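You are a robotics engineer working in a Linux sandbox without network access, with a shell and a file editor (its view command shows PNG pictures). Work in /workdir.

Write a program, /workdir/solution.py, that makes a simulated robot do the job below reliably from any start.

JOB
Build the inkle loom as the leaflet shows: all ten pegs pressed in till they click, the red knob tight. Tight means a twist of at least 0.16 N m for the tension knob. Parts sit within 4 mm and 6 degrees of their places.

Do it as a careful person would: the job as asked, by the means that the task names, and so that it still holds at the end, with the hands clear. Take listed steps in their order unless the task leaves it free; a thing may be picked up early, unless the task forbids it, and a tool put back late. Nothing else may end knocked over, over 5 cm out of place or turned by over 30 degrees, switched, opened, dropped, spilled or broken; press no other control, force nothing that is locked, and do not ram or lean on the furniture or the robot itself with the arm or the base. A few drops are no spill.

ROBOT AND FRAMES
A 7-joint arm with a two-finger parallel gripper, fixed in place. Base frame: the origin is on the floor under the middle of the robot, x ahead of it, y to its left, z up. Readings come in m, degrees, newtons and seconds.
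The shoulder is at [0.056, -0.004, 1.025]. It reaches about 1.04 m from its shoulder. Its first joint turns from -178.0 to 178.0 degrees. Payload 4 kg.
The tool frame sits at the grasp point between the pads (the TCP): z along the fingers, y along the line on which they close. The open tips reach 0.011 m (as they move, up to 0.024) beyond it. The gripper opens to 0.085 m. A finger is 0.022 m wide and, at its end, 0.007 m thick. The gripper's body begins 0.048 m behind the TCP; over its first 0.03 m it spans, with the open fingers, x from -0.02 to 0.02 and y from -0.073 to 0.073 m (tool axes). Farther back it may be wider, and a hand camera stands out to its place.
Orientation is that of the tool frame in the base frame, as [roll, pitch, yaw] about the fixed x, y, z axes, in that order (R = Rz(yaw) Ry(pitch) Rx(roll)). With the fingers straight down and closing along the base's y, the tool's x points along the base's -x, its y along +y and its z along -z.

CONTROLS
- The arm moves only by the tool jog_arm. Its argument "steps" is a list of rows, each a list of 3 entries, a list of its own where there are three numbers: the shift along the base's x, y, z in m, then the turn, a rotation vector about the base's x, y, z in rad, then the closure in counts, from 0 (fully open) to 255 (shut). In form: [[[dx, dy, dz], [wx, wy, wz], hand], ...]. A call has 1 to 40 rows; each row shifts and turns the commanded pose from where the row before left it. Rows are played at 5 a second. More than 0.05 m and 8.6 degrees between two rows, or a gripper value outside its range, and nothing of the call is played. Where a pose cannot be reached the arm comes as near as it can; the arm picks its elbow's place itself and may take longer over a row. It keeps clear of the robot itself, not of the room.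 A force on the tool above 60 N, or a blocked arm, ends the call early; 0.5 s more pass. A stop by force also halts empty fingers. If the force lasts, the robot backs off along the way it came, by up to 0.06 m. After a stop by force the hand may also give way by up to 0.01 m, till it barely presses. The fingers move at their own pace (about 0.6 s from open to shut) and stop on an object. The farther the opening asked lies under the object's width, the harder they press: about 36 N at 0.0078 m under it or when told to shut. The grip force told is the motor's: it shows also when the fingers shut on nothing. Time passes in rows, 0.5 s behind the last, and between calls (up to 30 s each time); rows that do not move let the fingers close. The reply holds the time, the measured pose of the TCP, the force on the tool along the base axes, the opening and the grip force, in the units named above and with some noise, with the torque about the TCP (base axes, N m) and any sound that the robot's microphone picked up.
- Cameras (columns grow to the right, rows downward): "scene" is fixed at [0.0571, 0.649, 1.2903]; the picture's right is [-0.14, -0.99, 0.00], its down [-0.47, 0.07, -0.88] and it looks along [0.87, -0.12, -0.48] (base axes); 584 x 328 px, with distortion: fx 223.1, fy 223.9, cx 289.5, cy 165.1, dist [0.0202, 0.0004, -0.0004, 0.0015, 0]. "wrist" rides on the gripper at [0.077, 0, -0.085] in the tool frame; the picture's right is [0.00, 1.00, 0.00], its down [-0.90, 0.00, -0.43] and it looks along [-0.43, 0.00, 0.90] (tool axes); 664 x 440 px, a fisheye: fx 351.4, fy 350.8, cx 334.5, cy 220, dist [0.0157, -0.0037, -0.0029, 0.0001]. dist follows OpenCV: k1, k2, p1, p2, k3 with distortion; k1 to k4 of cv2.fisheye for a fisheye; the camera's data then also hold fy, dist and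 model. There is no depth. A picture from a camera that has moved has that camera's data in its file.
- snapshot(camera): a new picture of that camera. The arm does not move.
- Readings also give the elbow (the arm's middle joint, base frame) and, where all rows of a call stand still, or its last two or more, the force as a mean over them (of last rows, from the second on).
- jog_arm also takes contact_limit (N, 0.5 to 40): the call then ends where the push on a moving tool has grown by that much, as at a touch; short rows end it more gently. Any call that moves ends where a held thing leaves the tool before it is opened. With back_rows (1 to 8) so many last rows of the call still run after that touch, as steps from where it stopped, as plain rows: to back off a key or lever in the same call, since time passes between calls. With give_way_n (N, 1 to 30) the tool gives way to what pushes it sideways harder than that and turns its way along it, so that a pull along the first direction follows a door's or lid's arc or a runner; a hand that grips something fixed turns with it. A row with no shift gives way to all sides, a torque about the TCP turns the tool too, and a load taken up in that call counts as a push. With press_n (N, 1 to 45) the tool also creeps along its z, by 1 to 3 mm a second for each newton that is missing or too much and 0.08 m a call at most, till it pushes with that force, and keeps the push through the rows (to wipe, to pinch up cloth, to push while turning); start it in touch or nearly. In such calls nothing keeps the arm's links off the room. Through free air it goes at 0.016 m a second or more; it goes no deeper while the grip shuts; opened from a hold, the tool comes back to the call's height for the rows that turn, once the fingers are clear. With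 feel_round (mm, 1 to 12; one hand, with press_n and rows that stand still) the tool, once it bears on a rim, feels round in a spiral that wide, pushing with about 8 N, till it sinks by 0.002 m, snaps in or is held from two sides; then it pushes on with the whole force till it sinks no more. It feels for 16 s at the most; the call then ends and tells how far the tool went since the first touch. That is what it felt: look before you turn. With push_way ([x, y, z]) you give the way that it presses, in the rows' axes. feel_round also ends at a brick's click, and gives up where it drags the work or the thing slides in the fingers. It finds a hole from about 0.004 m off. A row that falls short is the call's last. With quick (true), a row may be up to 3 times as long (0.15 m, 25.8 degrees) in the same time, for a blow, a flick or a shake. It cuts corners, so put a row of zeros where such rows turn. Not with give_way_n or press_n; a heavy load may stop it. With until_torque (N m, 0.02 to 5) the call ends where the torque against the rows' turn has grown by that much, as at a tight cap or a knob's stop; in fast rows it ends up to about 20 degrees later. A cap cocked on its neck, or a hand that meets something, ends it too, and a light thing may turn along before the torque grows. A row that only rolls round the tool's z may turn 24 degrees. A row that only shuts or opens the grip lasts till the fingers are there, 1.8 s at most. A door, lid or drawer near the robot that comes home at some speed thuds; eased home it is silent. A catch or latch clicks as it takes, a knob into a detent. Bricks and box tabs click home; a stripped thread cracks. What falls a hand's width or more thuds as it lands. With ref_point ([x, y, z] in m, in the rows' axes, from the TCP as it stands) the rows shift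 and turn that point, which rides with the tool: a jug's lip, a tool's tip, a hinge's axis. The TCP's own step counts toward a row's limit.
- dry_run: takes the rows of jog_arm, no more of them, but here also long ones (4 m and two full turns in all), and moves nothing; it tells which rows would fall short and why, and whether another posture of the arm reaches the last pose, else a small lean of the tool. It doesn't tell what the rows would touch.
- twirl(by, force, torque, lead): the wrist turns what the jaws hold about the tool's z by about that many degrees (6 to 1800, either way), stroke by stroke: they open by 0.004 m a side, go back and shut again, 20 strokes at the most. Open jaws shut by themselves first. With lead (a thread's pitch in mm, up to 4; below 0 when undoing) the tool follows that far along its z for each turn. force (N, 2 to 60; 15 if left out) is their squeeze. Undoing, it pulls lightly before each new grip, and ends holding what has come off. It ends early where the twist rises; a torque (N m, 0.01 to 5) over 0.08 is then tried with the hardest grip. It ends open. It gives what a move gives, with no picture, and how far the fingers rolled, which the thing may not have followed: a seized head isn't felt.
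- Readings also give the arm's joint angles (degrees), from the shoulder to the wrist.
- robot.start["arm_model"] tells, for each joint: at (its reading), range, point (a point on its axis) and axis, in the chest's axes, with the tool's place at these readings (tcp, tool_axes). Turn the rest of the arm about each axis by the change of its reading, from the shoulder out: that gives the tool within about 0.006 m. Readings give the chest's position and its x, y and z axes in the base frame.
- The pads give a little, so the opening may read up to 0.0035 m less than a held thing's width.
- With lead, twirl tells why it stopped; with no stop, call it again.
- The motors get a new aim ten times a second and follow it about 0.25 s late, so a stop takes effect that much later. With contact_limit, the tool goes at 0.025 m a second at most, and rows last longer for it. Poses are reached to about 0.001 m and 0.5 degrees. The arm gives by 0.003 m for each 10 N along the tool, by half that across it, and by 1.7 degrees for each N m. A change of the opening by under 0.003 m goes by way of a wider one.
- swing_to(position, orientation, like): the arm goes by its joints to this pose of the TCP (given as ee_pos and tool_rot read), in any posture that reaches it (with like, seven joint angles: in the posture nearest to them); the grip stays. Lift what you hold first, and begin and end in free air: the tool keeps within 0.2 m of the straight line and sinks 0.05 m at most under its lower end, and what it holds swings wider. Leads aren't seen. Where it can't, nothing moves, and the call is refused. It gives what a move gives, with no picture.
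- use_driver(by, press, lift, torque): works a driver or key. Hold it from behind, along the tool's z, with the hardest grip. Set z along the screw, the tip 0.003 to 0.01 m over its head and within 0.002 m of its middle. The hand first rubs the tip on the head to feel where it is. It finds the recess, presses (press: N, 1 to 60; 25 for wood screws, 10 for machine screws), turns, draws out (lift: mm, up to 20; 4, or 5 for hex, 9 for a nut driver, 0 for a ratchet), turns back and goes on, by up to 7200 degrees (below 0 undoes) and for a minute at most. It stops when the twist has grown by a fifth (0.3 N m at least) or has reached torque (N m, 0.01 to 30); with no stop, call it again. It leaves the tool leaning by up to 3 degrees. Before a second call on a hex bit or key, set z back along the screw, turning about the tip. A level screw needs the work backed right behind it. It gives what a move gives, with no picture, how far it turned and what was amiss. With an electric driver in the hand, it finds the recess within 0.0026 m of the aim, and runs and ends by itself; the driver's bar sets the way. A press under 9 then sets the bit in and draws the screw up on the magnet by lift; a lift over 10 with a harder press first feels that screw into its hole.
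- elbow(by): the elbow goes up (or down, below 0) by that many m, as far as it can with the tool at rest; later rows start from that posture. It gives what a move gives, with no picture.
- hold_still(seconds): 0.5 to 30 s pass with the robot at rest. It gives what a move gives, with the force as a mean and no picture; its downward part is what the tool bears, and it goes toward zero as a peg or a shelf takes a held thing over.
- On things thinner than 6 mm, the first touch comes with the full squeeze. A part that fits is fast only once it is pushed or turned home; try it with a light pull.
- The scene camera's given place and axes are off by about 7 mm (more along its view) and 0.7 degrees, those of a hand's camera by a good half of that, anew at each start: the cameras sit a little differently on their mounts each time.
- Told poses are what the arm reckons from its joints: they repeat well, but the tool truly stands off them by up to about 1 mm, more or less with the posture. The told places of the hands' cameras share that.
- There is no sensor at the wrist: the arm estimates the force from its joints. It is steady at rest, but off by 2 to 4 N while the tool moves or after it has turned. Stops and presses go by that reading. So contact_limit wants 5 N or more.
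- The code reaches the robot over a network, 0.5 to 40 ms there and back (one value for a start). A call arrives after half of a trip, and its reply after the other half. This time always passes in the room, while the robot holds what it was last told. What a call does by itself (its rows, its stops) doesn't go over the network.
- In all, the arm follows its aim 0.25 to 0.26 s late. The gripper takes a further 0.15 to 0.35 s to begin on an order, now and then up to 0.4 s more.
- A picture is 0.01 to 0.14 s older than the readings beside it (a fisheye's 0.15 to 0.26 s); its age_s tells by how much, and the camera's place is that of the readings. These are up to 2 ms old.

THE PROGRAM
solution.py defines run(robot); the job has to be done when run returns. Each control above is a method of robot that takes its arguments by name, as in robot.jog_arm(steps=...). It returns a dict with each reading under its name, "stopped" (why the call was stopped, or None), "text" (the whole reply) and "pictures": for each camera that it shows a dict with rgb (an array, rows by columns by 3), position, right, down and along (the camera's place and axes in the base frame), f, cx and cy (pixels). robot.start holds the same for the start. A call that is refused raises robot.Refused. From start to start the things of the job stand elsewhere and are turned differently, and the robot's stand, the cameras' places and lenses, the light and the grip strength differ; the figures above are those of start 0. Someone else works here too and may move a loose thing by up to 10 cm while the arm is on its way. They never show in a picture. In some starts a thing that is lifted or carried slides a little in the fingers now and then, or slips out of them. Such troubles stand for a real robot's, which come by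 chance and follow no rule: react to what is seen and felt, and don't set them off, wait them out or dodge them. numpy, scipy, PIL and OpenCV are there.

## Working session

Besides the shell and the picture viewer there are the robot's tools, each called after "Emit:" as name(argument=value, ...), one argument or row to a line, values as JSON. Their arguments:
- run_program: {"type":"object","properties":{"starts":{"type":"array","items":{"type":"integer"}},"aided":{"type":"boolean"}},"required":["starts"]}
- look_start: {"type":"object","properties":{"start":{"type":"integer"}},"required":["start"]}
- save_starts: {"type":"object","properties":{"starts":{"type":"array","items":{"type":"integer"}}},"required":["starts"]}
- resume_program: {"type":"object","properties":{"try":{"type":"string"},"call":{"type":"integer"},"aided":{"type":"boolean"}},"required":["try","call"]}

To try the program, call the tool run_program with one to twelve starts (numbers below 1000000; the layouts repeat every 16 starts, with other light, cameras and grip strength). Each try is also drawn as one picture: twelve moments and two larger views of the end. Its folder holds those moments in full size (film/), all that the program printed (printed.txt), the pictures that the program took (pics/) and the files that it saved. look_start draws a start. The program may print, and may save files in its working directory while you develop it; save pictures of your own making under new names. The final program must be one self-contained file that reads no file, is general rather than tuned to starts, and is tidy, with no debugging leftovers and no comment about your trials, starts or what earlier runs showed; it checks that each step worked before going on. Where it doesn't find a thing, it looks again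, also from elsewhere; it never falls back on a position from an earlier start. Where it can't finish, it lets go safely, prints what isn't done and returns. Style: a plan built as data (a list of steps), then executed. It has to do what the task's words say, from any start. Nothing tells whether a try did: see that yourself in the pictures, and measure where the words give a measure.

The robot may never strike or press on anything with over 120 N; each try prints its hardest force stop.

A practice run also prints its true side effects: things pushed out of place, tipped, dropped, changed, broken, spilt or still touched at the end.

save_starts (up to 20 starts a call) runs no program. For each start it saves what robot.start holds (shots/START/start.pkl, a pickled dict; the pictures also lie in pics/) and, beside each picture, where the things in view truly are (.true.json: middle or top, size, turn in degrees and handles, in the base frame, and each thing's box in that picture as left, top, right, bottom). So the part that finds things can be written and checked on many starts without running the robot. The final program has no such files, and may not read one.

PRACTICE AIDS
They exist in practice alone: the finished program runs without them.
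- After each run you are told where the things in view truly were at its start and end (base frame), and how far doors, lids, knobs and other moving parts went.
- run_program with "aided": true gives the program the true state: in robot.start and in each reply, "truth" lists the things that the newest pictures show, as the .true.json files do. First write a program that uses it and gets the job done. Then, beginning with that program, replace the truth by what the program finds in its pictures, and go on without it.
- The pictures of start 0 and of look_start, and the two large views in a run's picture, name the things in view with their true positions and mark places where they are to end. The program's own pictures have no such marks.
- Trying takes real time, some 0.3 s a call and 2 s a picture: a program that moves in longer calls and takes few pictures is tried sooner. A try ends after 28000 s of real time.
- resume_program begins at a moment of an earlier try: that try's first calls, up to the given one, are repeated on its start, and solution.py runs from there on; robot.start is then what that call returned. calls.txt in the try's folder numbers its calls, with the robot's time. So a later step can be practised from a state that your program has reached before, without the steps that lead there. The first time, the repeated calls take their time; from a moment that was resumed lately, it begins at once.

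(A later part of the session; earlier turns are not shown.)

View /workdir/tmp/m.png

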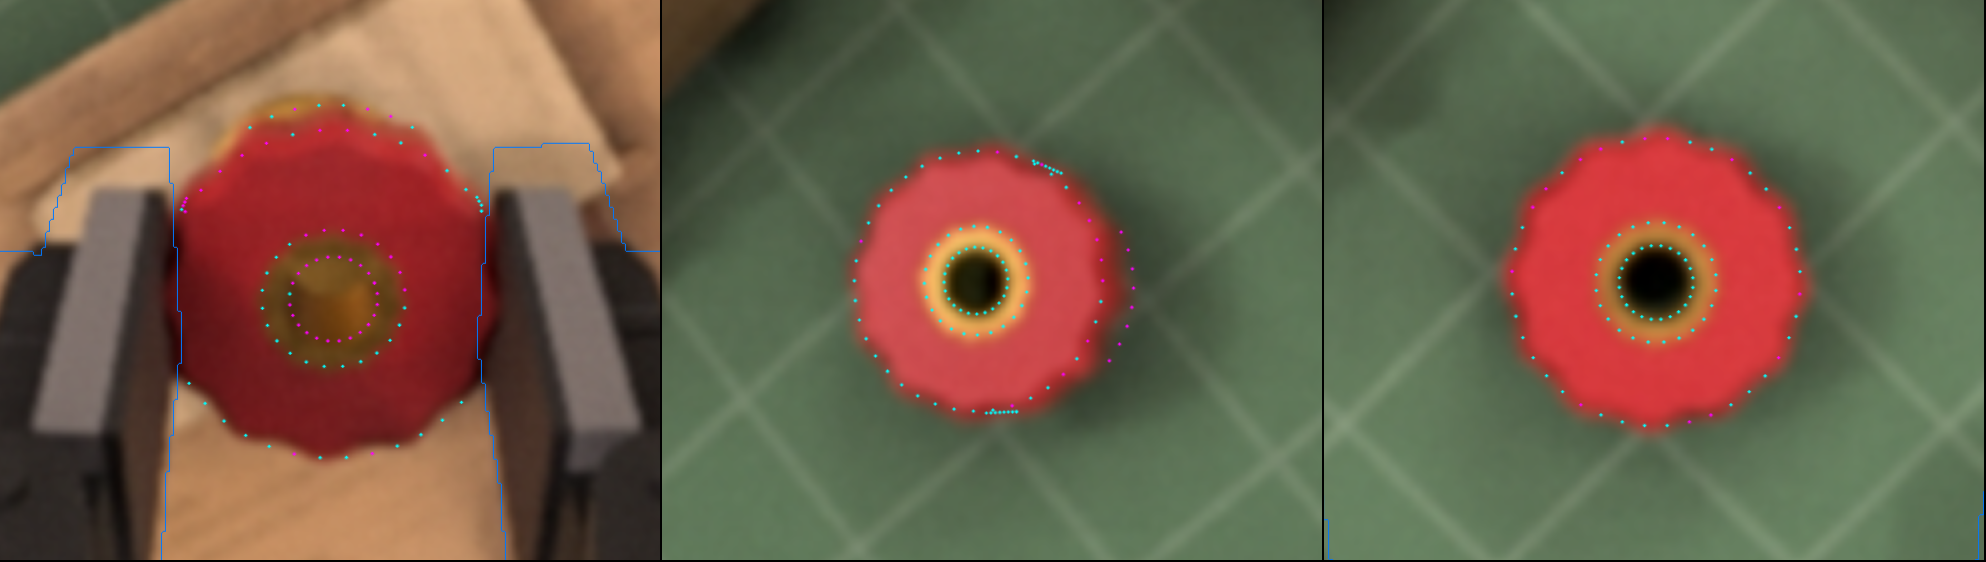

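```bash
cd /workdir && ls && wc -l src/* dev/* && cat src/p0_head.py src/p1_geom.py src/p2_parts.py
```

```text
dev
pics
runs
shots
solution.py
src
start0
tmp
    12 src/p0_head.py
   153 src/p1_geom.py
   171 src/p2_parts.py
   248 src/p3_vision.py
   200 src/p4_arm.py
   160 src/p5_scout.py
   125 src/p6_plan.py
   272 src/p7_job.py
     9 dev/build.py
    19 dev/data.py
    26 dev/explore_head.py
   120 dev/fake.py
    85 dev/geo.py
   108 dev/harness.py
    41 dev/kin_test.py
    76 dev/mech_head.py
    45 dev/mech_post.py
    14 dev/mont.py
    27 dev/pinv_test.py
    36 dev/replay.py
    58 dev/survey.py
    21 dev/vis.py
  2026 total
"""Builds the inkle loom: finds the parts with the wrist camera and fits them in the leaflet's order.

Lengths are in metres and angles in degrees; a pose is a 4 x 4 matrix in the robot's base frame.
"""
import itertools
from dataclasses import dataclass, field, replace

import cv2
import numpy as np
from numpy.linalg import inv, norm
from scipy.spatial.transform import Rotation


# ---------------------------------------------------------------- geometry

X, Y, Z = np.eye(3)


def unit(a):
    a = np.asarray(a, float)
    return a / (norm(a, axis=-1, keepdims=True) + 1e-12)


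def sin(angle):
    return np.sin(np.radians(angle))


def cos(angle):
    return np.cos(np.radians(angle))


def pose(place=(0, 0, 0), turn=(0, 0, 0)):
    """The pose at a place, turned by a rotation vector."""
    T = np.eye(4)
    T[:3, :3] = Rotation.from_rotvec(np.array(turn, float), degrees=True).as_matrix()
    T[:3, 3] = place
    return T


def frame(place, z, x):
    """The pose at a place with the given z axis and its x axis as near to x as it can be."""
    z = unit(z)
    x = unit(x - z * (x @ z))
    T = pose(place)
    T[:3, :3] = np.array([x, np.cross(z, x), z]).T
    return T


def shifted(T, by):
    return pose(by) @ T


def backed(T, distance):
    """The pose drawn back along its own z."""
    return T @ pose(-Z * distance)


def turned(T, point, turn):
    return pose(point, turn) @ pose(-np.asarray(point)) @ T


def carry(T, points):
    return np.asarray(points, float) @ T[:3, :3].T + T[:3, 3]


def turn_between(A, B):
    return Rotation.from_matrix(B[:3, :3] @ A[:3, :3].T).as_rotvec(degrees=True)


def angle_between(a, b):
    return np.degrees(np.arccos(np.clip(unit(a) @ unit(b), -1, 1)))


def tilt_of(T):
    return angle_between(T[:3, 2], Z)


def between(A, B, step=0.04, laps=0):
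    """Poses from A to B: z swings the short way while the pose rolls about it, with laps whole turns added."""
    swing = unit(np.cross(A[:3, 2], B[:3, 2])) * angle_between(A[:3, 2], B[:3, 2])
    x = pose(turn=swing)[:3, :3] @ A[:3, 0]
    roll = np.degrees(np.arctan2(-x @ B[:3, 1], x @ B[:3, 0])) + 360 * laps
    way = B[:3, 3] - A[:3, 3]
    n = int(np.ceil(max(norm(way) / step, np.hypot(norm(swing), roll) / 8, 1)))
    t = np.arange(1, n + 1)[:, None] / n
    poses = np.tile(np.eye(4), (n, 1, 1))
    poses[:, :3, :3] = (Rotation.from_rotvec(swing * t, degrees=True).as_matrix() @ A[:3, :3]
                        @ Rotation.from_rotvec(Z * roll * t, degrees=True).as_matrix())
    poses[:, :3, 3] = A[:3, 3] + way * t
    return list(poses)


def through(*poses, step=0.04):
    return [T for A, B in zip(poses, poses[1:]) for T in between(A, B, step)]


class Kinematics:
    """Tells where the joints go, so that moves can be chosen that keep off their limits."""

    SWIVELS = np.array([0, 20, -20, 40, -40, 60, -60])

    def __init__(self, start):
        model = start["arm_model"]
        self.points = np.array(model["point"]) + start["chest position"]
        self.axes, self.at, self.limits = unit(model["axis"]), np.array(model["at"]), np.array(model["range"])
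        self.tool = pose(np.add(model["tcp"], start["chest position"]))
        self.tool[:3, :3] = np.transpose(model["tool_axes"])
        self.shoulder = np.r_[self.points[0, :2], self.points[1, 2]]
        self.upper, self.fore, self.hand = norm(
            np.diff([self.shoulder, self.points[3], self.points[5], self.tool[:3, 3]], axis=0), axis=-1)

    def forward(self, joints):
        """The tool's poses and Jacobians for rows of joint angles."""
        chain, points, axes = np.tile(np.eye(4), (len(joints), 1, 1)), [], []
        turns = Rotation.from_rotvec(((joints - self.at)[..., None] * self.axes).reshape(-1, 3), degrees=True)
        links = np.tile(np.eye(4), (len(joints), 7, 1, 1))
        links[..., :3, :3] = turns.as_matrix().reshape(-1, 7, 3, 3)
        links[..., :3, 3] = self.points - (links[..., :3, :3] @ self.points[..., None])[..., 0]
        for i in range(7):
            points.append(chain[:, :3, :3] @ self.points[i] + chain[:, :3, 3])
            axes.append(chain[:, :3, :3] @ self.axes[i])
            chain = chain @ links[:, i]
        tools, points, axes = chain @ self.tool, np.stack(points, 1), np.stack(axes, 1)
        return tools, np.concatenate([np.cross(axes, tools[:, None, :3, 3] - points), axes], -1).transpose(0, 2, 1)

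    def postures(self, T):
        """Joint angles that give a pose, for several swivels of the elbow."""
        swivel = self.SWIVELS[:, None]
        wrist = T[:3, 3] - self.hand * T[:3, 2] - self.shoulder
        line, span = unit(wrist), np.clip(norm(wrist), 0.15, self.upper + self.fore - 1e-5)
        foot = (self.upper ** 2 - self.fore ** 2 + span ** 2) / (2 * span)
        side = unit(np.cross(Z, line))
        out = cos(swivel) * np.cross(line, side) + sin(swivel) * side
        elbow = foot * line + np.sqrt(self.upper ** 2 - foot ** 2) * out
        upper, fore = unit(elbow), unit(span * line - elbow)
        hinge, level = unit(np.cross(upper, fore)), unit(np.cross(Z, upper))
        M = np.stack([np.cross(hinge, fore), hinge, fore], -2) @ (T[:3, :3] * [-1, -1, 1])
        return np.degrees(np.stack([
            np.arctan2(upper[:, 1], upper[:, 0]), np.arccos(upper[:, 2]),
            np.arctan2((hinge * np.cross(level, upper)).sum(-1), (hinge * level).sum(-1)),
            np.arccos((upper * fore).sum(-1)), -np.arctan2(M[:, 1, 2], M[:, 0, 2]),
            np.arccos(np.clip(M[:, 2, 2], -1, 1)), -np.arctan2(M[:, 2, 1], -M[:, 2, 0])], -1))

    def margin(self, joints):
        """The degrees that joint angles keep from their limits, from a stretched arm and from a low elbow."""
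        room = np.minimum(joints - self.limits[:, 0], self.limits[:, 1] - joints).min(-1)
        return np.minimum(room, np.minimum(joints[..., 3] - 14, 105 - np.abs(joints[..., 1])))

    def ease(self, T):
        return self.margin(self.postures(T)).max()

    def follow(self, joints, path):
        """The margins along a path, as pose by posture, when the joints move as little as they can."""
        joints, margins = np.array(joints, float, ndmin=2), []
        for T in path:
            before = joints.copy()
            for share in (0.5, 1):
                tools, J = self.forward(joints)
                turn = np.cross(tools[:, :3, :3], T[:3, :3], axis=-2).sum(-1) / 2
                error = np.c_[T[:3, 3] - tools[:, :3, 3], turn][..., None] * share
                Jt = J.transpose(0, 2, 1)
                joints += np.degrees(Jt @ np.linalg.solve(J @ Jt + 1e-5 * np.eye(6), error))[..., 0]
            margins.append(np.minimum(self.margin(joints), 2 * (32 - np.abs(joints - before).max(-1))))
        return np.array(margins)


# ---------------------------------------------------------------- the kit, as drawn in the leaflet

MAT_SIZE = (0.860, 0.330, 0.011)
BASE_HEIGHT = 0.034
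STUD = np.array([0.046, 0.020, 0.032])
MORTISE_X = {"short post": -0.135, "tall post": -0.050, "medium post": 0.135}
MORTISE_Y = 0.020
MORTISE_DEPTH = 0.026
POST_LENGTH = {"short post": 0.114, "medium post": 0.154, "tall post": 0.234}
POST_FACE = 0.0075
TENON = 0.011


def peg_holes(name):
    """How far each hole of a post is from its foot."""
    return np.arange(0.056, POST_LENGTH[name], 0.040)


def rectangle(x0, x1, y0, y1):
    return np.array([(x0, y0), (x1, y0), (x1, y1), (x0, y1)])


def arc(x, y, radius, start=0, end=360, pieces=24):
    angles = np.linspace(start, end, pieces + 1)[:pieces + (end - start < 360)]
    return np.stack([x + radius * cos(angles), y + radius * sin(angles)], -1)


def box_points(low, high, pitch):
    """Points spread over the faces of a box."""
    axes = [np.linspace(a, b, int(np.ceil((b - a) / pitch)) + 1) for a, b in zip(low, high)]
    points = np.stack(np.meshgrid(*axes), -1).reshape(-1, 3)
    return points[(np.isclose(points, low) | np.isclose(points, high)).any(-1)]


class Shape:
    """A part in its own frame: edges for the camera to match and boxes that hide things and take up room.

    An edge point is a row of place, direction, the two face normals beside it and whether a dark hole lies beyond.
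    """

    def __init__(self, pitch, round_about=None):
        self.pitch, self.round_about = pitch, round_about
        self.edges = np.zeros((0, 13))
        self.rods, self.boxes = [], []

    def line(self, a, b, face, side, dark=0):
        n = max(1, round(norm(b - a) / self.pitch))
        rows = [np.r_[a + (b - a) * (i + 0.5) / n, unit(b - a), face, side, dark] for i in range(n)]
        self.edges = np.vstack([self.edges, rows])

    def ring(self, outline, z, face=Z, walled=True, dark=0, place=np.eye(4)):
        """A flat outline, given anticlockwise. Where it is walled, it also shows when only its wall is in view."""
        corners = carry(place, np.c_[outline, np.full(len(outline), z)])
        up, face = place[:3, 2], place[:3, :3] @ face
        for a, b in zip(corners, np.roll(corners, -1, 0)):
            wall = unit(np.cross(b - a, up))
            self.line(*((b, a) if dark else (a, b)), face, wall if walled else face, dark)
        return self

    def hole(self, outline, z, face=Z, dark=1):
        return self.ring(outline, z, face, walled=False, dark=dark)

    def prism(self, outline, low, high):
        return self.ring(outline, high).ring(outline, low, -Z).box((*outline.min(0), low), (*outline.max(0), high))

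    def rod(self, a, b, radius, ends=(-1, 1), solid=True):
        a, b = np.array(a, float), np.array(b, float)
        self.rods.append((a, b, radius))
        for end in ends:
            place = frame(b if end > 0 else a, b - a, X)
            self.ring(arc(0, 0, radius, pieces=16), 0, Z * end, place=place)
        girth = radius * (1 - np.abs(unit(b - a)))
        return self.box(np.minimum(a, b) - girth, np.maximum(a, b) + girth) if solid else self

    def box(self, low, high):
        self.boxes.append((np.array(low, float), np.array(high, float)))
        return self

    def points(self):
        return np.vstack([box_points(low, high, 0.008) for low, high in self.boxes])

    def seen_from(self, eye):
        """The edge points that face an eye, given in the part's frame, with the outlines of the rods."""
        sight = unit(eye - self.edges[:, :3])
        facing = np.maximum((sight * self.edges[:, 6:9]).sum(-1), (sight * self.edges[:, 9:12]).sum(-1))
        rows = [self.edges[facing > 0.08]]
        for a, b, radius in self.rods:
            along = unit(b - a)
            to_eye = eye - a - along * ((eye - a) @ along)
            lean = radius / norm(to_eye)
            for hand in (-1, 1):
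                out = unit(to_eye) * lean + hand * np.cross(along, unit(to_eye)) * np.sqrt(1 - lean ** 2)
                spots = np.linspace(a, b, round(norm(b - a) / self.pitch) + 2)[1:-1] + out * radius
                rows.append(np.c_[spots, np.tile(np.r_[along, out, out, 0], (len(spots), 1))])
        rows = np.vstack(rows)
        return rows[~self.hides(eye, rows[:, :3], 0.0025)]

    def hides(self, eye, points, inset):
        """Which points lie behind the part, its boxes made smaller by inset."""
        hidden = np.zeros(len(points), bool)
        way = points - eye + 1e-9
        for low, high in self.boxes:
            cut = np.minimum(inset, (high - low) / 2.2)
            a, b = (low + cut - eye) / way, (high - cut - eye) / way
            enter, leave = np.minimum(a, b).max(-1), np.maximum(a, b).min(-1)
            hidden |= (enter < leave) & (enter < 1) & (leave > 0)
        return hidden


def make_shapes():
    """The mat and the base have their origin on top, a post at its foot and a peg at its shoulder."""
    shapes = {"mat": Shape(0.012).ring(rectangle(*np.outer(MAT_SIZE[:2], (-0.5, 0.5)).ravel()), 0, walled=False)}
    base = shapes["base"] = Shape(0.003).prism(rectangle(-0.175, 0.175, -0.05, 0.05), -BASE_HEIGHT, 0)
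    base.pitch = 0.0012
    for x in MORTISE_X.values():
        base.hole(rectangle(x - 0.0204, x + 0.0204, MORTISE_Y - 0.0079, MORTISE_Y + 0.0079), 0)
    base.box(STUD * (1, 1, 0) - (0.004, 0.004, 0), STUD + (0.004, 0.004, 0))
    block = shapes["block"] = Shape(0.002).prism(rectangle(-0.033, 0.033, -0.017, 0.017), -0.011, 0.011)
    block.rod((0.022, -0.017, 0), (0.022, -0.077, 0), 0.007, ends=(1,))
    block.pitch = 0.001
    for way in (1, -1):
        block.hole(rectangle(-0.0095, 0.0095, -0.0045, 0.0045), 0.011 * way, Z * way)
    shapes["washer"] = Shape(0.002, round_about=2).prism(arc(0, 0, 0.014, pieces=40), -0.001, 0.001)
    shapes["knob"] = Shape(0.002, round_about=2).prism(arc(0, 0, 0.0155, pieces=40), -0.008, 0.008)
    shapes["knob"].rod(-0.008 * Z, 0.008 * Z, 0.0157, ends=(), solid=False)
    for way in (1, -1):
        shapes["washer"].ring(arc(0, 0, 0.0045), 0.001 * way, Z * way, walled=False)
        shapes["knob"].hole(arc(0, 0, 0.004), 0.008 * way, Z * way)
        shapes["knob"].ring(arc(0, 0, 0.0065), 0.008 * way, Z * way, walled=False)
    for name, length in POST_LENGTH.items():
        outline = np.vstack([[(-0.02, 0), (0.02, 0)], arc(0.01, length - 0.01, 0.01, 0, 90, 4),
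                             arc(-0.01, length - 0.01, 0.01, 90, 180, 4)])
        shapes[name] = Shape(0.002).prism(outline, -POST_FACE, POST_FACE)
        for y in peg_holes(name):
            shapes[name].hole(arc(0, y, 0.0055), POST_FACE)
    shapes["peg"] = Shape(0.0015, round_about=1).rod(-0.070 * Y, 0 * Y, 0.007).rod(0 * Y, TENON * Y, 0.005, ends=(1,))
    return shapes


SHAPES = make_shapes()
PLINTH = Shape(1).box((-0.006, -0.020, -0.009), (0.006, 0.020, -0.001))
RACK = Shape(1).box((-0.02, -0.066, -0.012), (0.02, -0.057, -0.001)).box((-0.02, -0.016, -0.012), (0.02, -0.007, -0.001))
FULLY_OPEN = 0.0853


def fingertip(width):
    """How far the fingertips reach beyond the tool's origin at an opening."""
    return np.sqrt(0.0575 ** 2 - (width / 2 - 0.0055) ** 2) - 0.033


def finger_boxes(width):
    """The gripper at an opening, as boxes in the tool's frame."""
    pad, tip = width / 2, fingertip(width)
    one_side = [((-0.011, pad, tip - 0.0375), (0.011, pad + 0.0075, tip)),
                ((-0.0135, pad, tip - 0.045), (0.0135, pad + 0.017, tip - 0.022)),
                ((-0.0195, pad, tip - 0.062), (0.0195, pad + 0.031, tip - 0.042)),
                ((-0.0195, 0, -0.095), (0.0195, max(0.064, pad + 0.031), -0.050))]
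    mirrored = [((x0, -y1, z0), (x1, -y0, z1)) for (x0, y0, z0), (x1, y1, z1) in one_side]
    return [(np.array(low), np.array(high)) for low, high in one_side + mirrored]


WRIST_POINTS = np.vstack([box_points(low, high, 0.013) for low, high in [
    ((-0.053, -0.040, -0.140), (0.040, 0.040, -0.070)),
    ((0.040, -0.025, -0.150), (0.097, 0.025, -0.073)),
    ((-0.046, -0.046, -0.350), (0.046, 0.046, -0.140))]])


def hand_points(width):
    return np.vstack([WRIST_POINTS] + [box_points(low, high, 0.008) for low, high in finger_boxes(width)])
```

```bash
cd /workdir && cat src/p3_vision.py src/p4_arm.py
```

```text
# ---------------------------------------------------------------- seeing

# Logarithms of red over green, blue over green and green, all against the mat's colour; then their spreads.
COLOURS = {
    "mat": ((0.0, 0.0, -0.1), (0.10, 0.10, 0.8)),
    "table": ((0.31, 0.22, 0.2), (0.07, 0.06, 0.6)),
    "wood": ((0.46, -0.01, 0.3), (0.07, 0.06, 0.25)),
    "brown": ((0.57, 0.07, -0.55), (0.09, 0.09, 0.3)),
    "brass": ((0.50, -0.48, 0.2), (0.14, 0.14, 0.4)),
    "red": ((1.20, 0.28, -0.5), (0.28, 0.12, 0.5)),
    "dark": ((0.35, 0.10, -1.7), (0.40, 0.40, 0.4)),
}


def resample(image, pixels):
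    pixels = np.asarray(pixels, np.float32)
    return cv2.remap(image, pixels[..., 0], pixels[..., 1], cv2.INTER_LINEAR)


def greenish(rgb):
    return (rgb[..., 1] > 1.08 * rgb[..., 0] + 2) & (rgb[..., 1] > 1.08 * rgb[..., 2] + 2) & (rgb[..., 1] > 40)


class Camera:
    """What is learnt about the wrist camera: how it really sits on its mount and how it shows the mat."""

    def __init__(self):
        self.correction = np.eye(4)
        self.green = None


class Picture:
    def __init__(self, data, tool, width, camera):
        self.rgb = cv2.GaussianBlur(np.asarray(data["rgb"], np.float32), (0, 0), 0.6)
        self.told = frame(data["position"], np.array(data["along"]), np.array(data["right"]))
        self.focus, self.centre = np.array([data["f"], data["fy"]]), np.array([data["cx"], data["cy"]])
        self.bend = np.r_[data["dist"][::-1], 1]
        self.tool, self.width, self.camera = tool, width, camera
        self.classes = None
        self.mask_fingers()

    @property
    def pose(self):
        return self.told @ self.camera.correction

    def lens(self, points):
        """The pixels of points given in the camera's frame."""
        off = norm(points[..., :2], axis=-1, keepdims=True) + 1e-12
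        angle = np.arctan2(off, points[..., 2:])
        return points[..., :2] / off * angle * np.polyval(self.bend, np.minimum(angle, 1.3) ** 2) * self.focus + self.centre

    def project(self, points):
        return self.lens(carry(inv(self.pose), points))

    def mask_fingers(self):
        self.free = np.zeros(self.rgb.shape[:2], np.float32)
        self.free[2:-2, 2:-2] = 1
        for low, high in finger_boxes(self.width):
            pixels = self.project(carry(self.tool, box_points(low - 0.0007, high + 0.0007, 0.01)))
            cv2.fillConvexPoly(self.free, cv2.convexHull(pixels.round().astype(np.int32)), 0)

    def colour(self, name):
        """For each pixel, how likely it is to be of a colour."""
        if self.classes is None:
            green = greenish(self.rgb) & (self.free > 0)
            if green.sum() > 8000 or self.camera.green is None:
                self.camera.green = np.median(self.rgb[green], 0) if green.any() else np.full(3, 128.0)
            logs = np.log((self.rgb + 4) / (self.camera.green + 4))
            tone = np.stack([logs[..., 0] - logs[..., 1], logs[..., 2] - logs[..., 1], logs[..., 1]], -1)
            odds, burnt = {}, self.rgb[..., 0] > 249
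            for kind, (mean, spread) in COLOURS.items():
                off = (tone - mean) / spread
                off[..., 0] = np.where(burnt & (off[..., 0] < 0), off[..., 0] / 4, off[..., 0])
                odds[kind] = (1 + (off ** 2).sum(-1) / 4) ** -4
            odds["mat"] *= ~burnt
            total = sum(odds.values()) + 0.002
            self.classes = {kind: np.float32(value / total) for kind, value in odds.items()}
            self.classes["hole"] = self.classes["dark"] + self.classes["brown"]
        return self.classes[name]

    def match(self, shape, T, reach, others=()):
        """Finds the picture's edges near those of a shape at T.

        Gives the edge points in the shape's frame, their image normals, the pixels found and their weights.
        """
        eye = self.pose[:3, 3]
        rows = shape.seen_from(carry(inv(T), eye))
        points = carry(T, rows[:, :3])
        pixels = self.project(points)
        along = self.project(points + rows[:, 3:6] @ T[:3, :3].T * 1e-4) - pixels
        normals = unit(along) @ [[0, 1], [-1, 0]] * np.where(rows[:, 8:9] < 0, -1, 1)
        shown = np.ones(len(rows), bool)
        for other, place in others:
            shown &= ~other.hides(carry(inv(place), eye), carry(inv(place), points), -0.001)
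        if len(rows):
            shown &= resample(self.free, pixels[:, None] + normals[:, None] * [[-1.5], [0], [1.5]]).min(-1) > 0.99
        rows, pixels, normals = rows[shown], pixels[shown], normals[shown]
        if len(rows) < 6:
            return np.zeros((0, 3)), np.zeros((0, 2)), np.zeros((0, 2)), np.zeros(0)
        steps = np.arange(-reach - 4, reach + 4.1, 0.5)
        lines = pixels[:, None] + normals[:, None] * steps[:, None]
        aside = normals[:, None, ::-1] * (0.8, -0.8)
        profile = (resample(self.rgb, lines + aside) + resample(self.rgb, lines - aside)) / 2
        change, steps = profile[:, 2:] - profile[:, :-2], steps[1:-1]
        strength = norm(change, axis=-1)
        strength[(rows[:, 12:] > 0) & (change.sum(-1) > 0)] = 0
        index = np.arange(len(rows))
        grid = np.stack(np.meshgrid(*[np.arange(-reach, reach + 0.1, 1)] * 2), -1).reshape(-1, 2)
        grid = grid[norm(grid, axis=-1) <= reach]
        slots = np.round((grid @ normals.T - steps[0]) * 2).astype(int)
        support = (strength / (strength + 25))[index, slots].mean(-1) - 0.02 * (norm(grid, axis=-1) / (reach + 1)) ** 2
        expected = normals @ grid[support.argmax()]
        peaks = np.zeros_like(strength)
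        middle = strength[:, 1:-1]
        peaks[:, 1:-1] = middle * (middle >= strength[:, :-2]) * (middle > strength[:, 2:])
        best = (peaks * np.exp(-0.5 * ((steps - expected[:, None]) / min(2.5, 1.2 + reach / 4)) ** 2)).argmax(-1)
        best = best.clip(1, len(steps) - 2)
        before, top, after = (strength[index, best + k] for k in (-1, 0, 1))
        found = steps[best] + 0.25 * (after - before) / np.maximum(2 * top - before - after, 1e-3)
        weights = np.clip((peaks[index, best] - 4) / 20, 0, 1) * (np.abs(found - expected) < 4)
        return rows[:, :3], normals, pixels + normals * found[:, None], weights

    def misfit(self, T, points, normals, pixels):
        """Pixel distances of matched points, with their slopes by the shape's pose and by the camera's."""
        relative = inv(self.pose) @ T
        seen = carry(relative, points)
        here = self.lens(seen)
        slope = np.stack([((self.lens(seen + 1e-5 * axis) - here) * normals).sum(-1) / 1e-5 for axis in np.eye(3)], -1)
        own = slope @ relative[:3, :3]
        return (((here - pixels) * normals).sum(-1), np.c_[own, np.radians(np.cross(points, own))],
                -np.c_[slope, np.radians(np.cross(seen, slope))])


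@dataclass
class Fit:
    pose: np.ndarray
    support: float
    count: int


def fit(shape, start, pictures, slack, reaches=(8, 4, 2, 1), others=(), about=np.eye(4), calibrate=False):
    """Moves a shape from start till its edges lie on those of the pictures.

    slack is how far it is expected to move along and round the axes of about, a frame fixed in the shape. With
    calibrate, the camera's place on its mount is found along with it.
    """
    T, camera = start.copy(), pictures[0].camera
    sway = np.eye(12)
    sway[:3, :3] = sway[3:6, 3:6] = about[:3, :3].T
    sway[:3, 3:6] = about[:3, :3].T @ np.radians(np.cross(np.eye(3), about[:3, 3])).T
    sway /= np.r_[slack, np.multiply((0.004,) * 3 + (0.5,) * 3, 1 if calibrate else 1e-6)][:, None]
    stiffness = sway.T @ sway
    if shape.round_about is not None:
        stiffness[3 + shape.round_about, 3 + shape.round_about] += 1e6
    errors = weights = np.zeros(0)
    for reach in reaches:
        matches = [picture.match(shape, T, reach, others) for picture in pictures]
        weights = np.concatenate([match[3] for match in matches])
        for width in (reach + 2, reach / 2 + 1, reach / 4 + 0.5, reach / 8 + 0.4):
            parts = [picture.misfit(T, *match[:3]) for picture, match in zip(pictures, matches)]
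            errors = np.concatenate([part[0] for part in parts])
            slopes = np.vstack([np.c_[part[1], part[2]] for part in parts])
            trust = weights / (1 + (errors / width) ** 2) ** 2 * 0.3
            moved = inv(start) @ T
            drift = np.r_[moved[:3, 3], turn_between(np.eye(4), moved), np.zeros(6)]
            step = -np.linalg.solve(slopes.T * trust @ slopes + stiffness,
                                    slopes.T * trust @ errors + stiffness @ drift)
            T = T @ pose(step[:3], step[3:6])
            if calibrate:
                camera.correction = camera.correction @ pose(step[6:9], step[9:])
    on_edge = np.minimum(1, 3 * weights) * (np.abs(errors) < 1.2)
    return Fit(T, on_edge.sum() / max(len(on_edge), 1), len(on_edge))


def make_patterns():
    """How each part looks from above: the height of its top over its origin, and patches of colour with weights."""
    patterns = {
        "base": (0, [(rectangle(-0.175, 0.175, -0.05, 0.05), "wood", 0.8)]
                 + [(rectangle(x - 0.018, x + 0.018, 0.014, 0.026), "hole", 0.1) for x in MORTISE_X.values()]),
        "block": (0.011, [(rectangle(-0.033, 0.033, -0.017, 0.017), "wood", 0.6),
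                          (rectangle(0.017, 0.027, -0.075, -0.022), "brown", 0.4),
                          (rectangle(-0.007, 0.007, -0.003, 0.003), "hole", 0.1)]),
        "washer": (0.001, [(arc(0, 0, 0.013), "brass", 1.1)]),
        "knob": (0.004, [(arc(0, 0, 0.015), "red", 1.2)]),
        "peg": (0.002, [(rectangle(-0.006, 0.006, -0.069, 0.009), "brown", 1.1)])}
    for name, length in POST_LENGTH.items():
        holes = [(arc(0, y, 0.004), "hole", 0.1) for y in peg_holes(name)[-2:]]
        holes += [(arc(0, 0.056, 0.004), "hole", 0.1), (arc(0, 0.017, 0.005), "hole", -0.2)]
        patterns[name] = (POST_FACE, [(rectangle(-0.02, 0.02, 0, length), "wood", 0.8)] + holes)
    return patterns


PATTERNS = make_patterns()


def kernels(patches, middle, yaw, cell):
    """Filters, one for each colour, that answer to the patches and not to the same colour round about them."""
    half = int(max(norm(outline - middle, axis=-1).max() for outline, _, _ in patches) / cell) + 6
    filters = {}
    for outline, colour, weight in patches:
        corners = (outline - middle) @ [[cos(yaw), sin(yaw)], [-sin(yaw), cos(yaw)]] / cell + half
        patch = cv2.fillConvexPoly(np.zeros((2 * half + 1,) * 2, np.float32), (corners * 16).astype(np.int32), 1, 8, 4)
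        answer = patch / patch.sum()
        if colour != "hole":
            rim = cv2.dilate(patch, np.ones((7, 7))) - cv2.dilate(patch, np.ones((3, 3)))
            answer -= rim / rim.sum()
        filters[colour] = filters.get(colour, 0) + answer * weight
    return filters


def plan_view(pictures, ground, colours, others):
    """Maps of colours over points on a level, merged from the pictures that show them best, without known things."""
    maps, total = dict.fromkeys(colours, 0), 1e-3
    for picture in pictures:
        free = picture.free.copy()
        for other, place in others:
            for low, high in other.boxes:
                outline = picture.project(carry(place, box_points(low, high, 0.02)))
                cv2.fillConvexPoly(free, cv2.convexHull(outline.round().astype(np.int32)), 0)
        pixels, sight = picture.project(ground), picture.pose[:3, 3] - ground
        weight = resample(free, pixels) * np.maximum(unit(sight)[..., 2] - 0.4, 0) ** 4 / (sight ** 2).sum(-1)
        for colour in colours:
            maps[colour] += weight * resample(picture.colour(colour), pixels)
        total += weight
    return {colour: np.float32(maps[colour] / total) for colour in colours}


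def spot(name, pictures, around, span, others=(), count=3):
    """Likely poses of a part that lies flat round about a point and at its height, as (score, pose), best first."""
    top, patches = PATTERNS[name]
    cell = 0.004 if name == "base" else 0.0025
    xs, ys = (np.arange(-span, span, cell) + at for at in around[:2])
    ground = np.stack(np.broadcast_arrays(xs[None], ys[:, None], around[2] + top), -1)
    maps = plan_view(pictures, ground, {colour for _, colour, _ in patches}, others)
    outline = patches[0][0]
    middle, length = outline.mean(0), np.ptp(outline, axis=0).max()
    yaws = [0] if name in ("washer", "knob") else np.arange(0, 180 if name == "peg" else 360, min(8, 1.2 / length))
    scores = np.array([sum(cv2.filter2D(maps[colour], -1, kernel, borderType=cv2.BORDER_CONSTANT)
                           for colour, kernel in kernels(patches, middle, yaw, cell).items()) for yaw in yaws])
    best, found = scores.max(0), []
    for _ in range(count):
        row, column = np.unravel_index(best.argmax(), best.shape)
        T = pose((xs[column], ys[row], around[2]), Z * yaws[scores[:, row, column].argmax()])
        found.append((best[row, column], T @ pose(np.r_[-middle, 0])))
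        cv2.circle(best, (int(column), int(row)), int(0.025 / cell), -1, -1)
    return found



# ---------------------------------------------------------------- the arm and the room it moves in

class Trouble(Exception):
    """Something went otherwise than planned; the step may be tried again."""


class Arm:
    """The robot's controls, in terms of poses. The fingers go to self.opening during every move."""

    def __init__(self, robot):
        self.robot, self.kinematics, self.camera = robot, Kinematics(robot.start), Camera()
        self.opening, self.heard = FULLY_OPEN, ""
        self.read(robot.start)
        self.first_picture = Picture(robot.start["pictures"]["wrist"], self.pose, self.width, self.camera)
        self.mount = inv(self.pose) @ self.first_picture.told

    def read(self, reply):
        self.pose = pose(reply["ee_pos"])
        self.pose[:3, :3] = Rotation.from_euler("xyz", reply["tool_rot"], degrees=True).as_matrix()
        self.joints, self.width = np.array(reply["joint angles"]), reply["grip_width"]
        self.force, self.torque = np.array(reply.get("mean force", reply["force"])), np.array(reply["ft_torque"])
        self.stopped = reply["stopped"]
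        self.heard += str(reply.get("heard", ""))

    def play(self, path, still=0, **options):
        """Shifts and turns the tool from each pose of a path to the next; tells whether nothing stopped it."""
        closure = int(255 * (1 - self.opening / FULLY_OPEN))
        rows = [[(B[:3, 3] - A[:3, 3]).tolist(), np.radians(turn_between(A, B)).tolist(), closure]
                for A, B in zip(path, path[1:])] + [[[0, 0, 0], [0, 0, 0], closure]] * still
        for first in range(0, len(rows), 40):
            self.read(self.robot.jog_arm(steps=rows[first:first + 40], **options))
            if self.stopped:
                return False
        return True

    def run(self, path, still=0):
        if not self.play([self.pose] + between(self.pose, path[0]) + path[1:], still):
            raise Trouble(f"a move was cut short ({self.stopped})")
        if norm(self.pose[:3, 3] - path[-1][:3, 3]) > 0.008 or norm(turn_between(self.pose, path[-1])) > 3:
            raise Trouble("the arm did not get where it was sent")

    def go(self, *poses, still=0):
        self.run(through(self.pose, *poses), still)

    def settle(self, T):
        """Goes to a pose nearby as exactly as the arm can."""
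        for _ in range(3):
            self.go(T)
            if norm(self.pose[:3, 3] - T[:3, 3]) < 0.0003:
                break

    def feel(self, T, limit=6):
        """Moves slowly to a pose; tells whether it got there without touching anything."""
        return self.play([self.pose] + between(self.pose, T, 0.004), contact_limit=limit)

    def grip(self, opening):
        self.opening = opening
        self.play([], still=1)

    def swing(self, T, joints):
        """Goes to a pose by the joints; tells whether the robot found a way."""
        angles = Rotation.from_matrix(T[:3, :3]).as_euler("xyz", degrees=True).tolist()
        try:
            self.read(self.robot.swing_to(position=T[:3, 3].tolist(), orientation=angles, like=joints.tolist()))
        except self.robot.Refused:
            return False
        return True

    def picture(self):
        self.play([], still=1)
        return Picture(self.robot.snapshot(camera="wrist")["pictures"]["wrist"], self.pose, self.width, self.camera)

    def outward(self, place):
        """The level direction from the shoulder to a place."""
        return unit((place - self.kinematics.shoulder) * (1, 1, 0))


def kind_of(name):
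    return "peg" if name.startswith("peg") else name


def shape_of(name):
    return SHAPES[kind_of(name)]


class Room:
    """Where things are: loose parts in the robot's frame, fitted parts in the base's, and what stands round them."""

    def __init__(self):
        self.base = self.mat = None
        self.loose, self.fitted, self.fixtures = {}, {}, {}

    def lay_out(self, mat):
        """Notes the mat, the table under it and the space behind it, where the leaflet stands."""
        half = np.array(MAT_SIZE) / 2
        self.mat = mat
        self.fixtures = {
            "mat": (Shape(1).box(-half * (1, 1, 2), half * (1, 1, 0)), mat),
            "table": (Shape(1).box((-2, -0.4, -1), (2, 1, -MAT_SIZE[2])), mat),
            "leaflet": (Shape(1).box((-0.45, 0, 0), (0.45, 1, 0.27)), mat @ pose(Y * (half[1] + 0.02), X * -12))}

    def note_cradles(self):
        """A peg or washer that lies raised above the mat has its rack or plinth under it."""
        for name, T in self.loose.items():
            place = carry(inv(self.mat), T[:3, 3])
            if kind_of(name) == "peg" and place[2] > 0.0095:
                self.fixtures[f"rack of {name}"] = RACK, frame(T[:3, 3], Z, np.cross(T[:3, 1], Z))
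            if name == "washer" and place[2] > 0.005:
                self.fixtures["plinth"] = PLINTH, self.mat @ pose(place)

    def things(self, *but):
        places = {**self.loose, **{name: self.base @ T for name, T in self.fitted.items()}, "base": self.base}
        return [(shape_of(name), T) for name, T in places.items() if name not in but and T is not None]

    def gap(self, path, points, *but):
        """How far points that ride along a path keep from everything, up to 0.03."""
        cloud, least = np.concatenate([carry(T, points) for T in path]), 0.03
        for shape, T in self.things(*but) + [thing for name, thing in self.fixtures.items() if name not in but]:
            for low, high in shape.boxes:
                top = T[2, 3] + np.maximum(T[2, :3] * low, T[2, :3] * high).sum()
                near = carry(inv(T), cloud[cloud[:, 2] < top + least])
                least = np.maximum(low - near, near - high).max(-1).min(initial=least)
        return least


class Pilot:
    """Takes the hand, and what it holds, from place to place without touching anything."""

    def __init__(self, arm, room):
        self.arm, self.room, self.kinematics = arm, room, arm.kinematics

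    def routes(self, A, B, points, *but):
        """Clear paths from A to B for points that ride with the tool, the shortest first."""
        needed = min(0.02, self.room.gap([A, B], points, *but) - 0.001)
        paths = []
        for laps in (0, 1, -1):
            paths.append(between(A, B, laps=laps))
            for rise, pull in itertools.product((0.01, 0.06, 0.12, 0.2), (0, 0.1)):
                height = max(A[2, 3], B[2, 3]) + rise
                first, last = (shifted(T, Z * (height - T[2, 3]) - pull * self.arm.outward(T[:3, 3])) for T in (A, B))
                paths.append(between(A, first) + between(first, last, laps=laps) + between(last, B))
        for path in sorted(paths, key=len):
            if self.kinematics.ease(path[len(path) // 2]) > -20 and self.room.gap(path, points, *but) > needed:
                yield path

    def try_route(self, goal, ahead, points, wanted):
        """Follows the first route that leaves the joints the wanted margin, if there is one."""
        now = self.kinematics.margin(self.arm.joints)
        for path in itertools.islice(self.routes(self.arm.pose, goal, points), 12):
            margins = self.kinematics.follow(self.arm.joints, path + ahead)[:, 0]
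            if margins.min() > min(4, wanted, now - 1) and margins[len(path) - 1:].min() > wanted:
                self.arm.run(path)
                return True
        return False

    def travel(self, goal, ahead=(), load=np.zeros((0, 3))):
        """Goes to a pose, in a posture from which the poses ahead can be reached. The load rides with the tool."""
        points, ahead = np.vstack([hand_points(max(self.arm.width, self.arm.opening)), load]), list(ahead)
        best = self.kinematics.follow(self.kinematics.postures(goal), [goal] + ahead).min(0).max()
        if self.try_route(goal, ahead, points, 0 if len(load) else np.clip(best - 3, 0, 10)):
            return
        self.change_posture(goal, ahead, points)
        if not self.try_route(goal, ahead, points, np.clip(best - 5, 0, 8)) and not self.try_route(goal, ahead, points, -2):
            raise Trouble("there is no way to go on from here")

    def parked(self, T):
        """The pose moved to above everything, at an easy distance from the shoulder."""
        place = self.kinematics.shoulder + self.arm.outward(T[:3, 3]) * (0.42 + 0.15 * sin(tilt_of(T)))
        place[2] = T[2, 3] if self.room.mat is None else self.room.mat[2, 3] + 0.33
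        return shifted(T, place - T[:3, 3])

    def change_posture(self, goal, ahead, points):
        """Parks the hand and swings into the posture that best suits what is to come."""
        if not self.try_route(self.parked(self.arm.pose), [], points, -2):
            self.arm.go(shifted(self.arm.pose, Z * 0.08))
        there = self.parked(goal)
        postures = self.kinematics.postures(there)
        margins = self.kinematics.follow(postures, [there] + between(there, goal) + ahead).min(0)
        merits = (np.minimum(margins, 20) - np.abs(postures - self.arm.joints).max(-1) / 30
                  - np.abs(self.kinematics.SWIVELS) / 15)
        for joints in postures[np.argsort(-merits)]:
            if self.arm.swing(there, joints):
                return

    def look(self, at, distance=0.22, aside=0, ahead=0, roll=0):
        """A picture of a point from above, the line of sight leaning aside and ahead by about so much."""
        out = self.arm.outward(at)
        left, points = np.cross(Z, out), hand_points(FULLY_OPEN)
        choices = itertools.product((1, 1.3, 1.7), (0, 10, -10, 20, -20, 30, 40, 50, 60), (0, 30, -30))
        for farther, lean, twist in sorted(choices, key=lambda c: 80 * c[0] + abs(c[1]) + abs(c[2]) / 2):
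            sight = unit(out * np.tan(np.radians(ahead + lean)) + left * np.tan(np.radians(aside)) - Z)
            right = out * sin(roll + twist) - left * cos(roll + twist)
            T = frame(at - sight * distance * farther, sight, right) @ inv(self.arm.mount)
            if self.kinematics.ease(T) > 14 and self.room.gap([T], points) > 0.02:
                self.arm.opening = FULLY_OPEN
                self.travel(T)
                return self.arm.picture()
        raise Trouble("the camera cannot be brought to look there")
```

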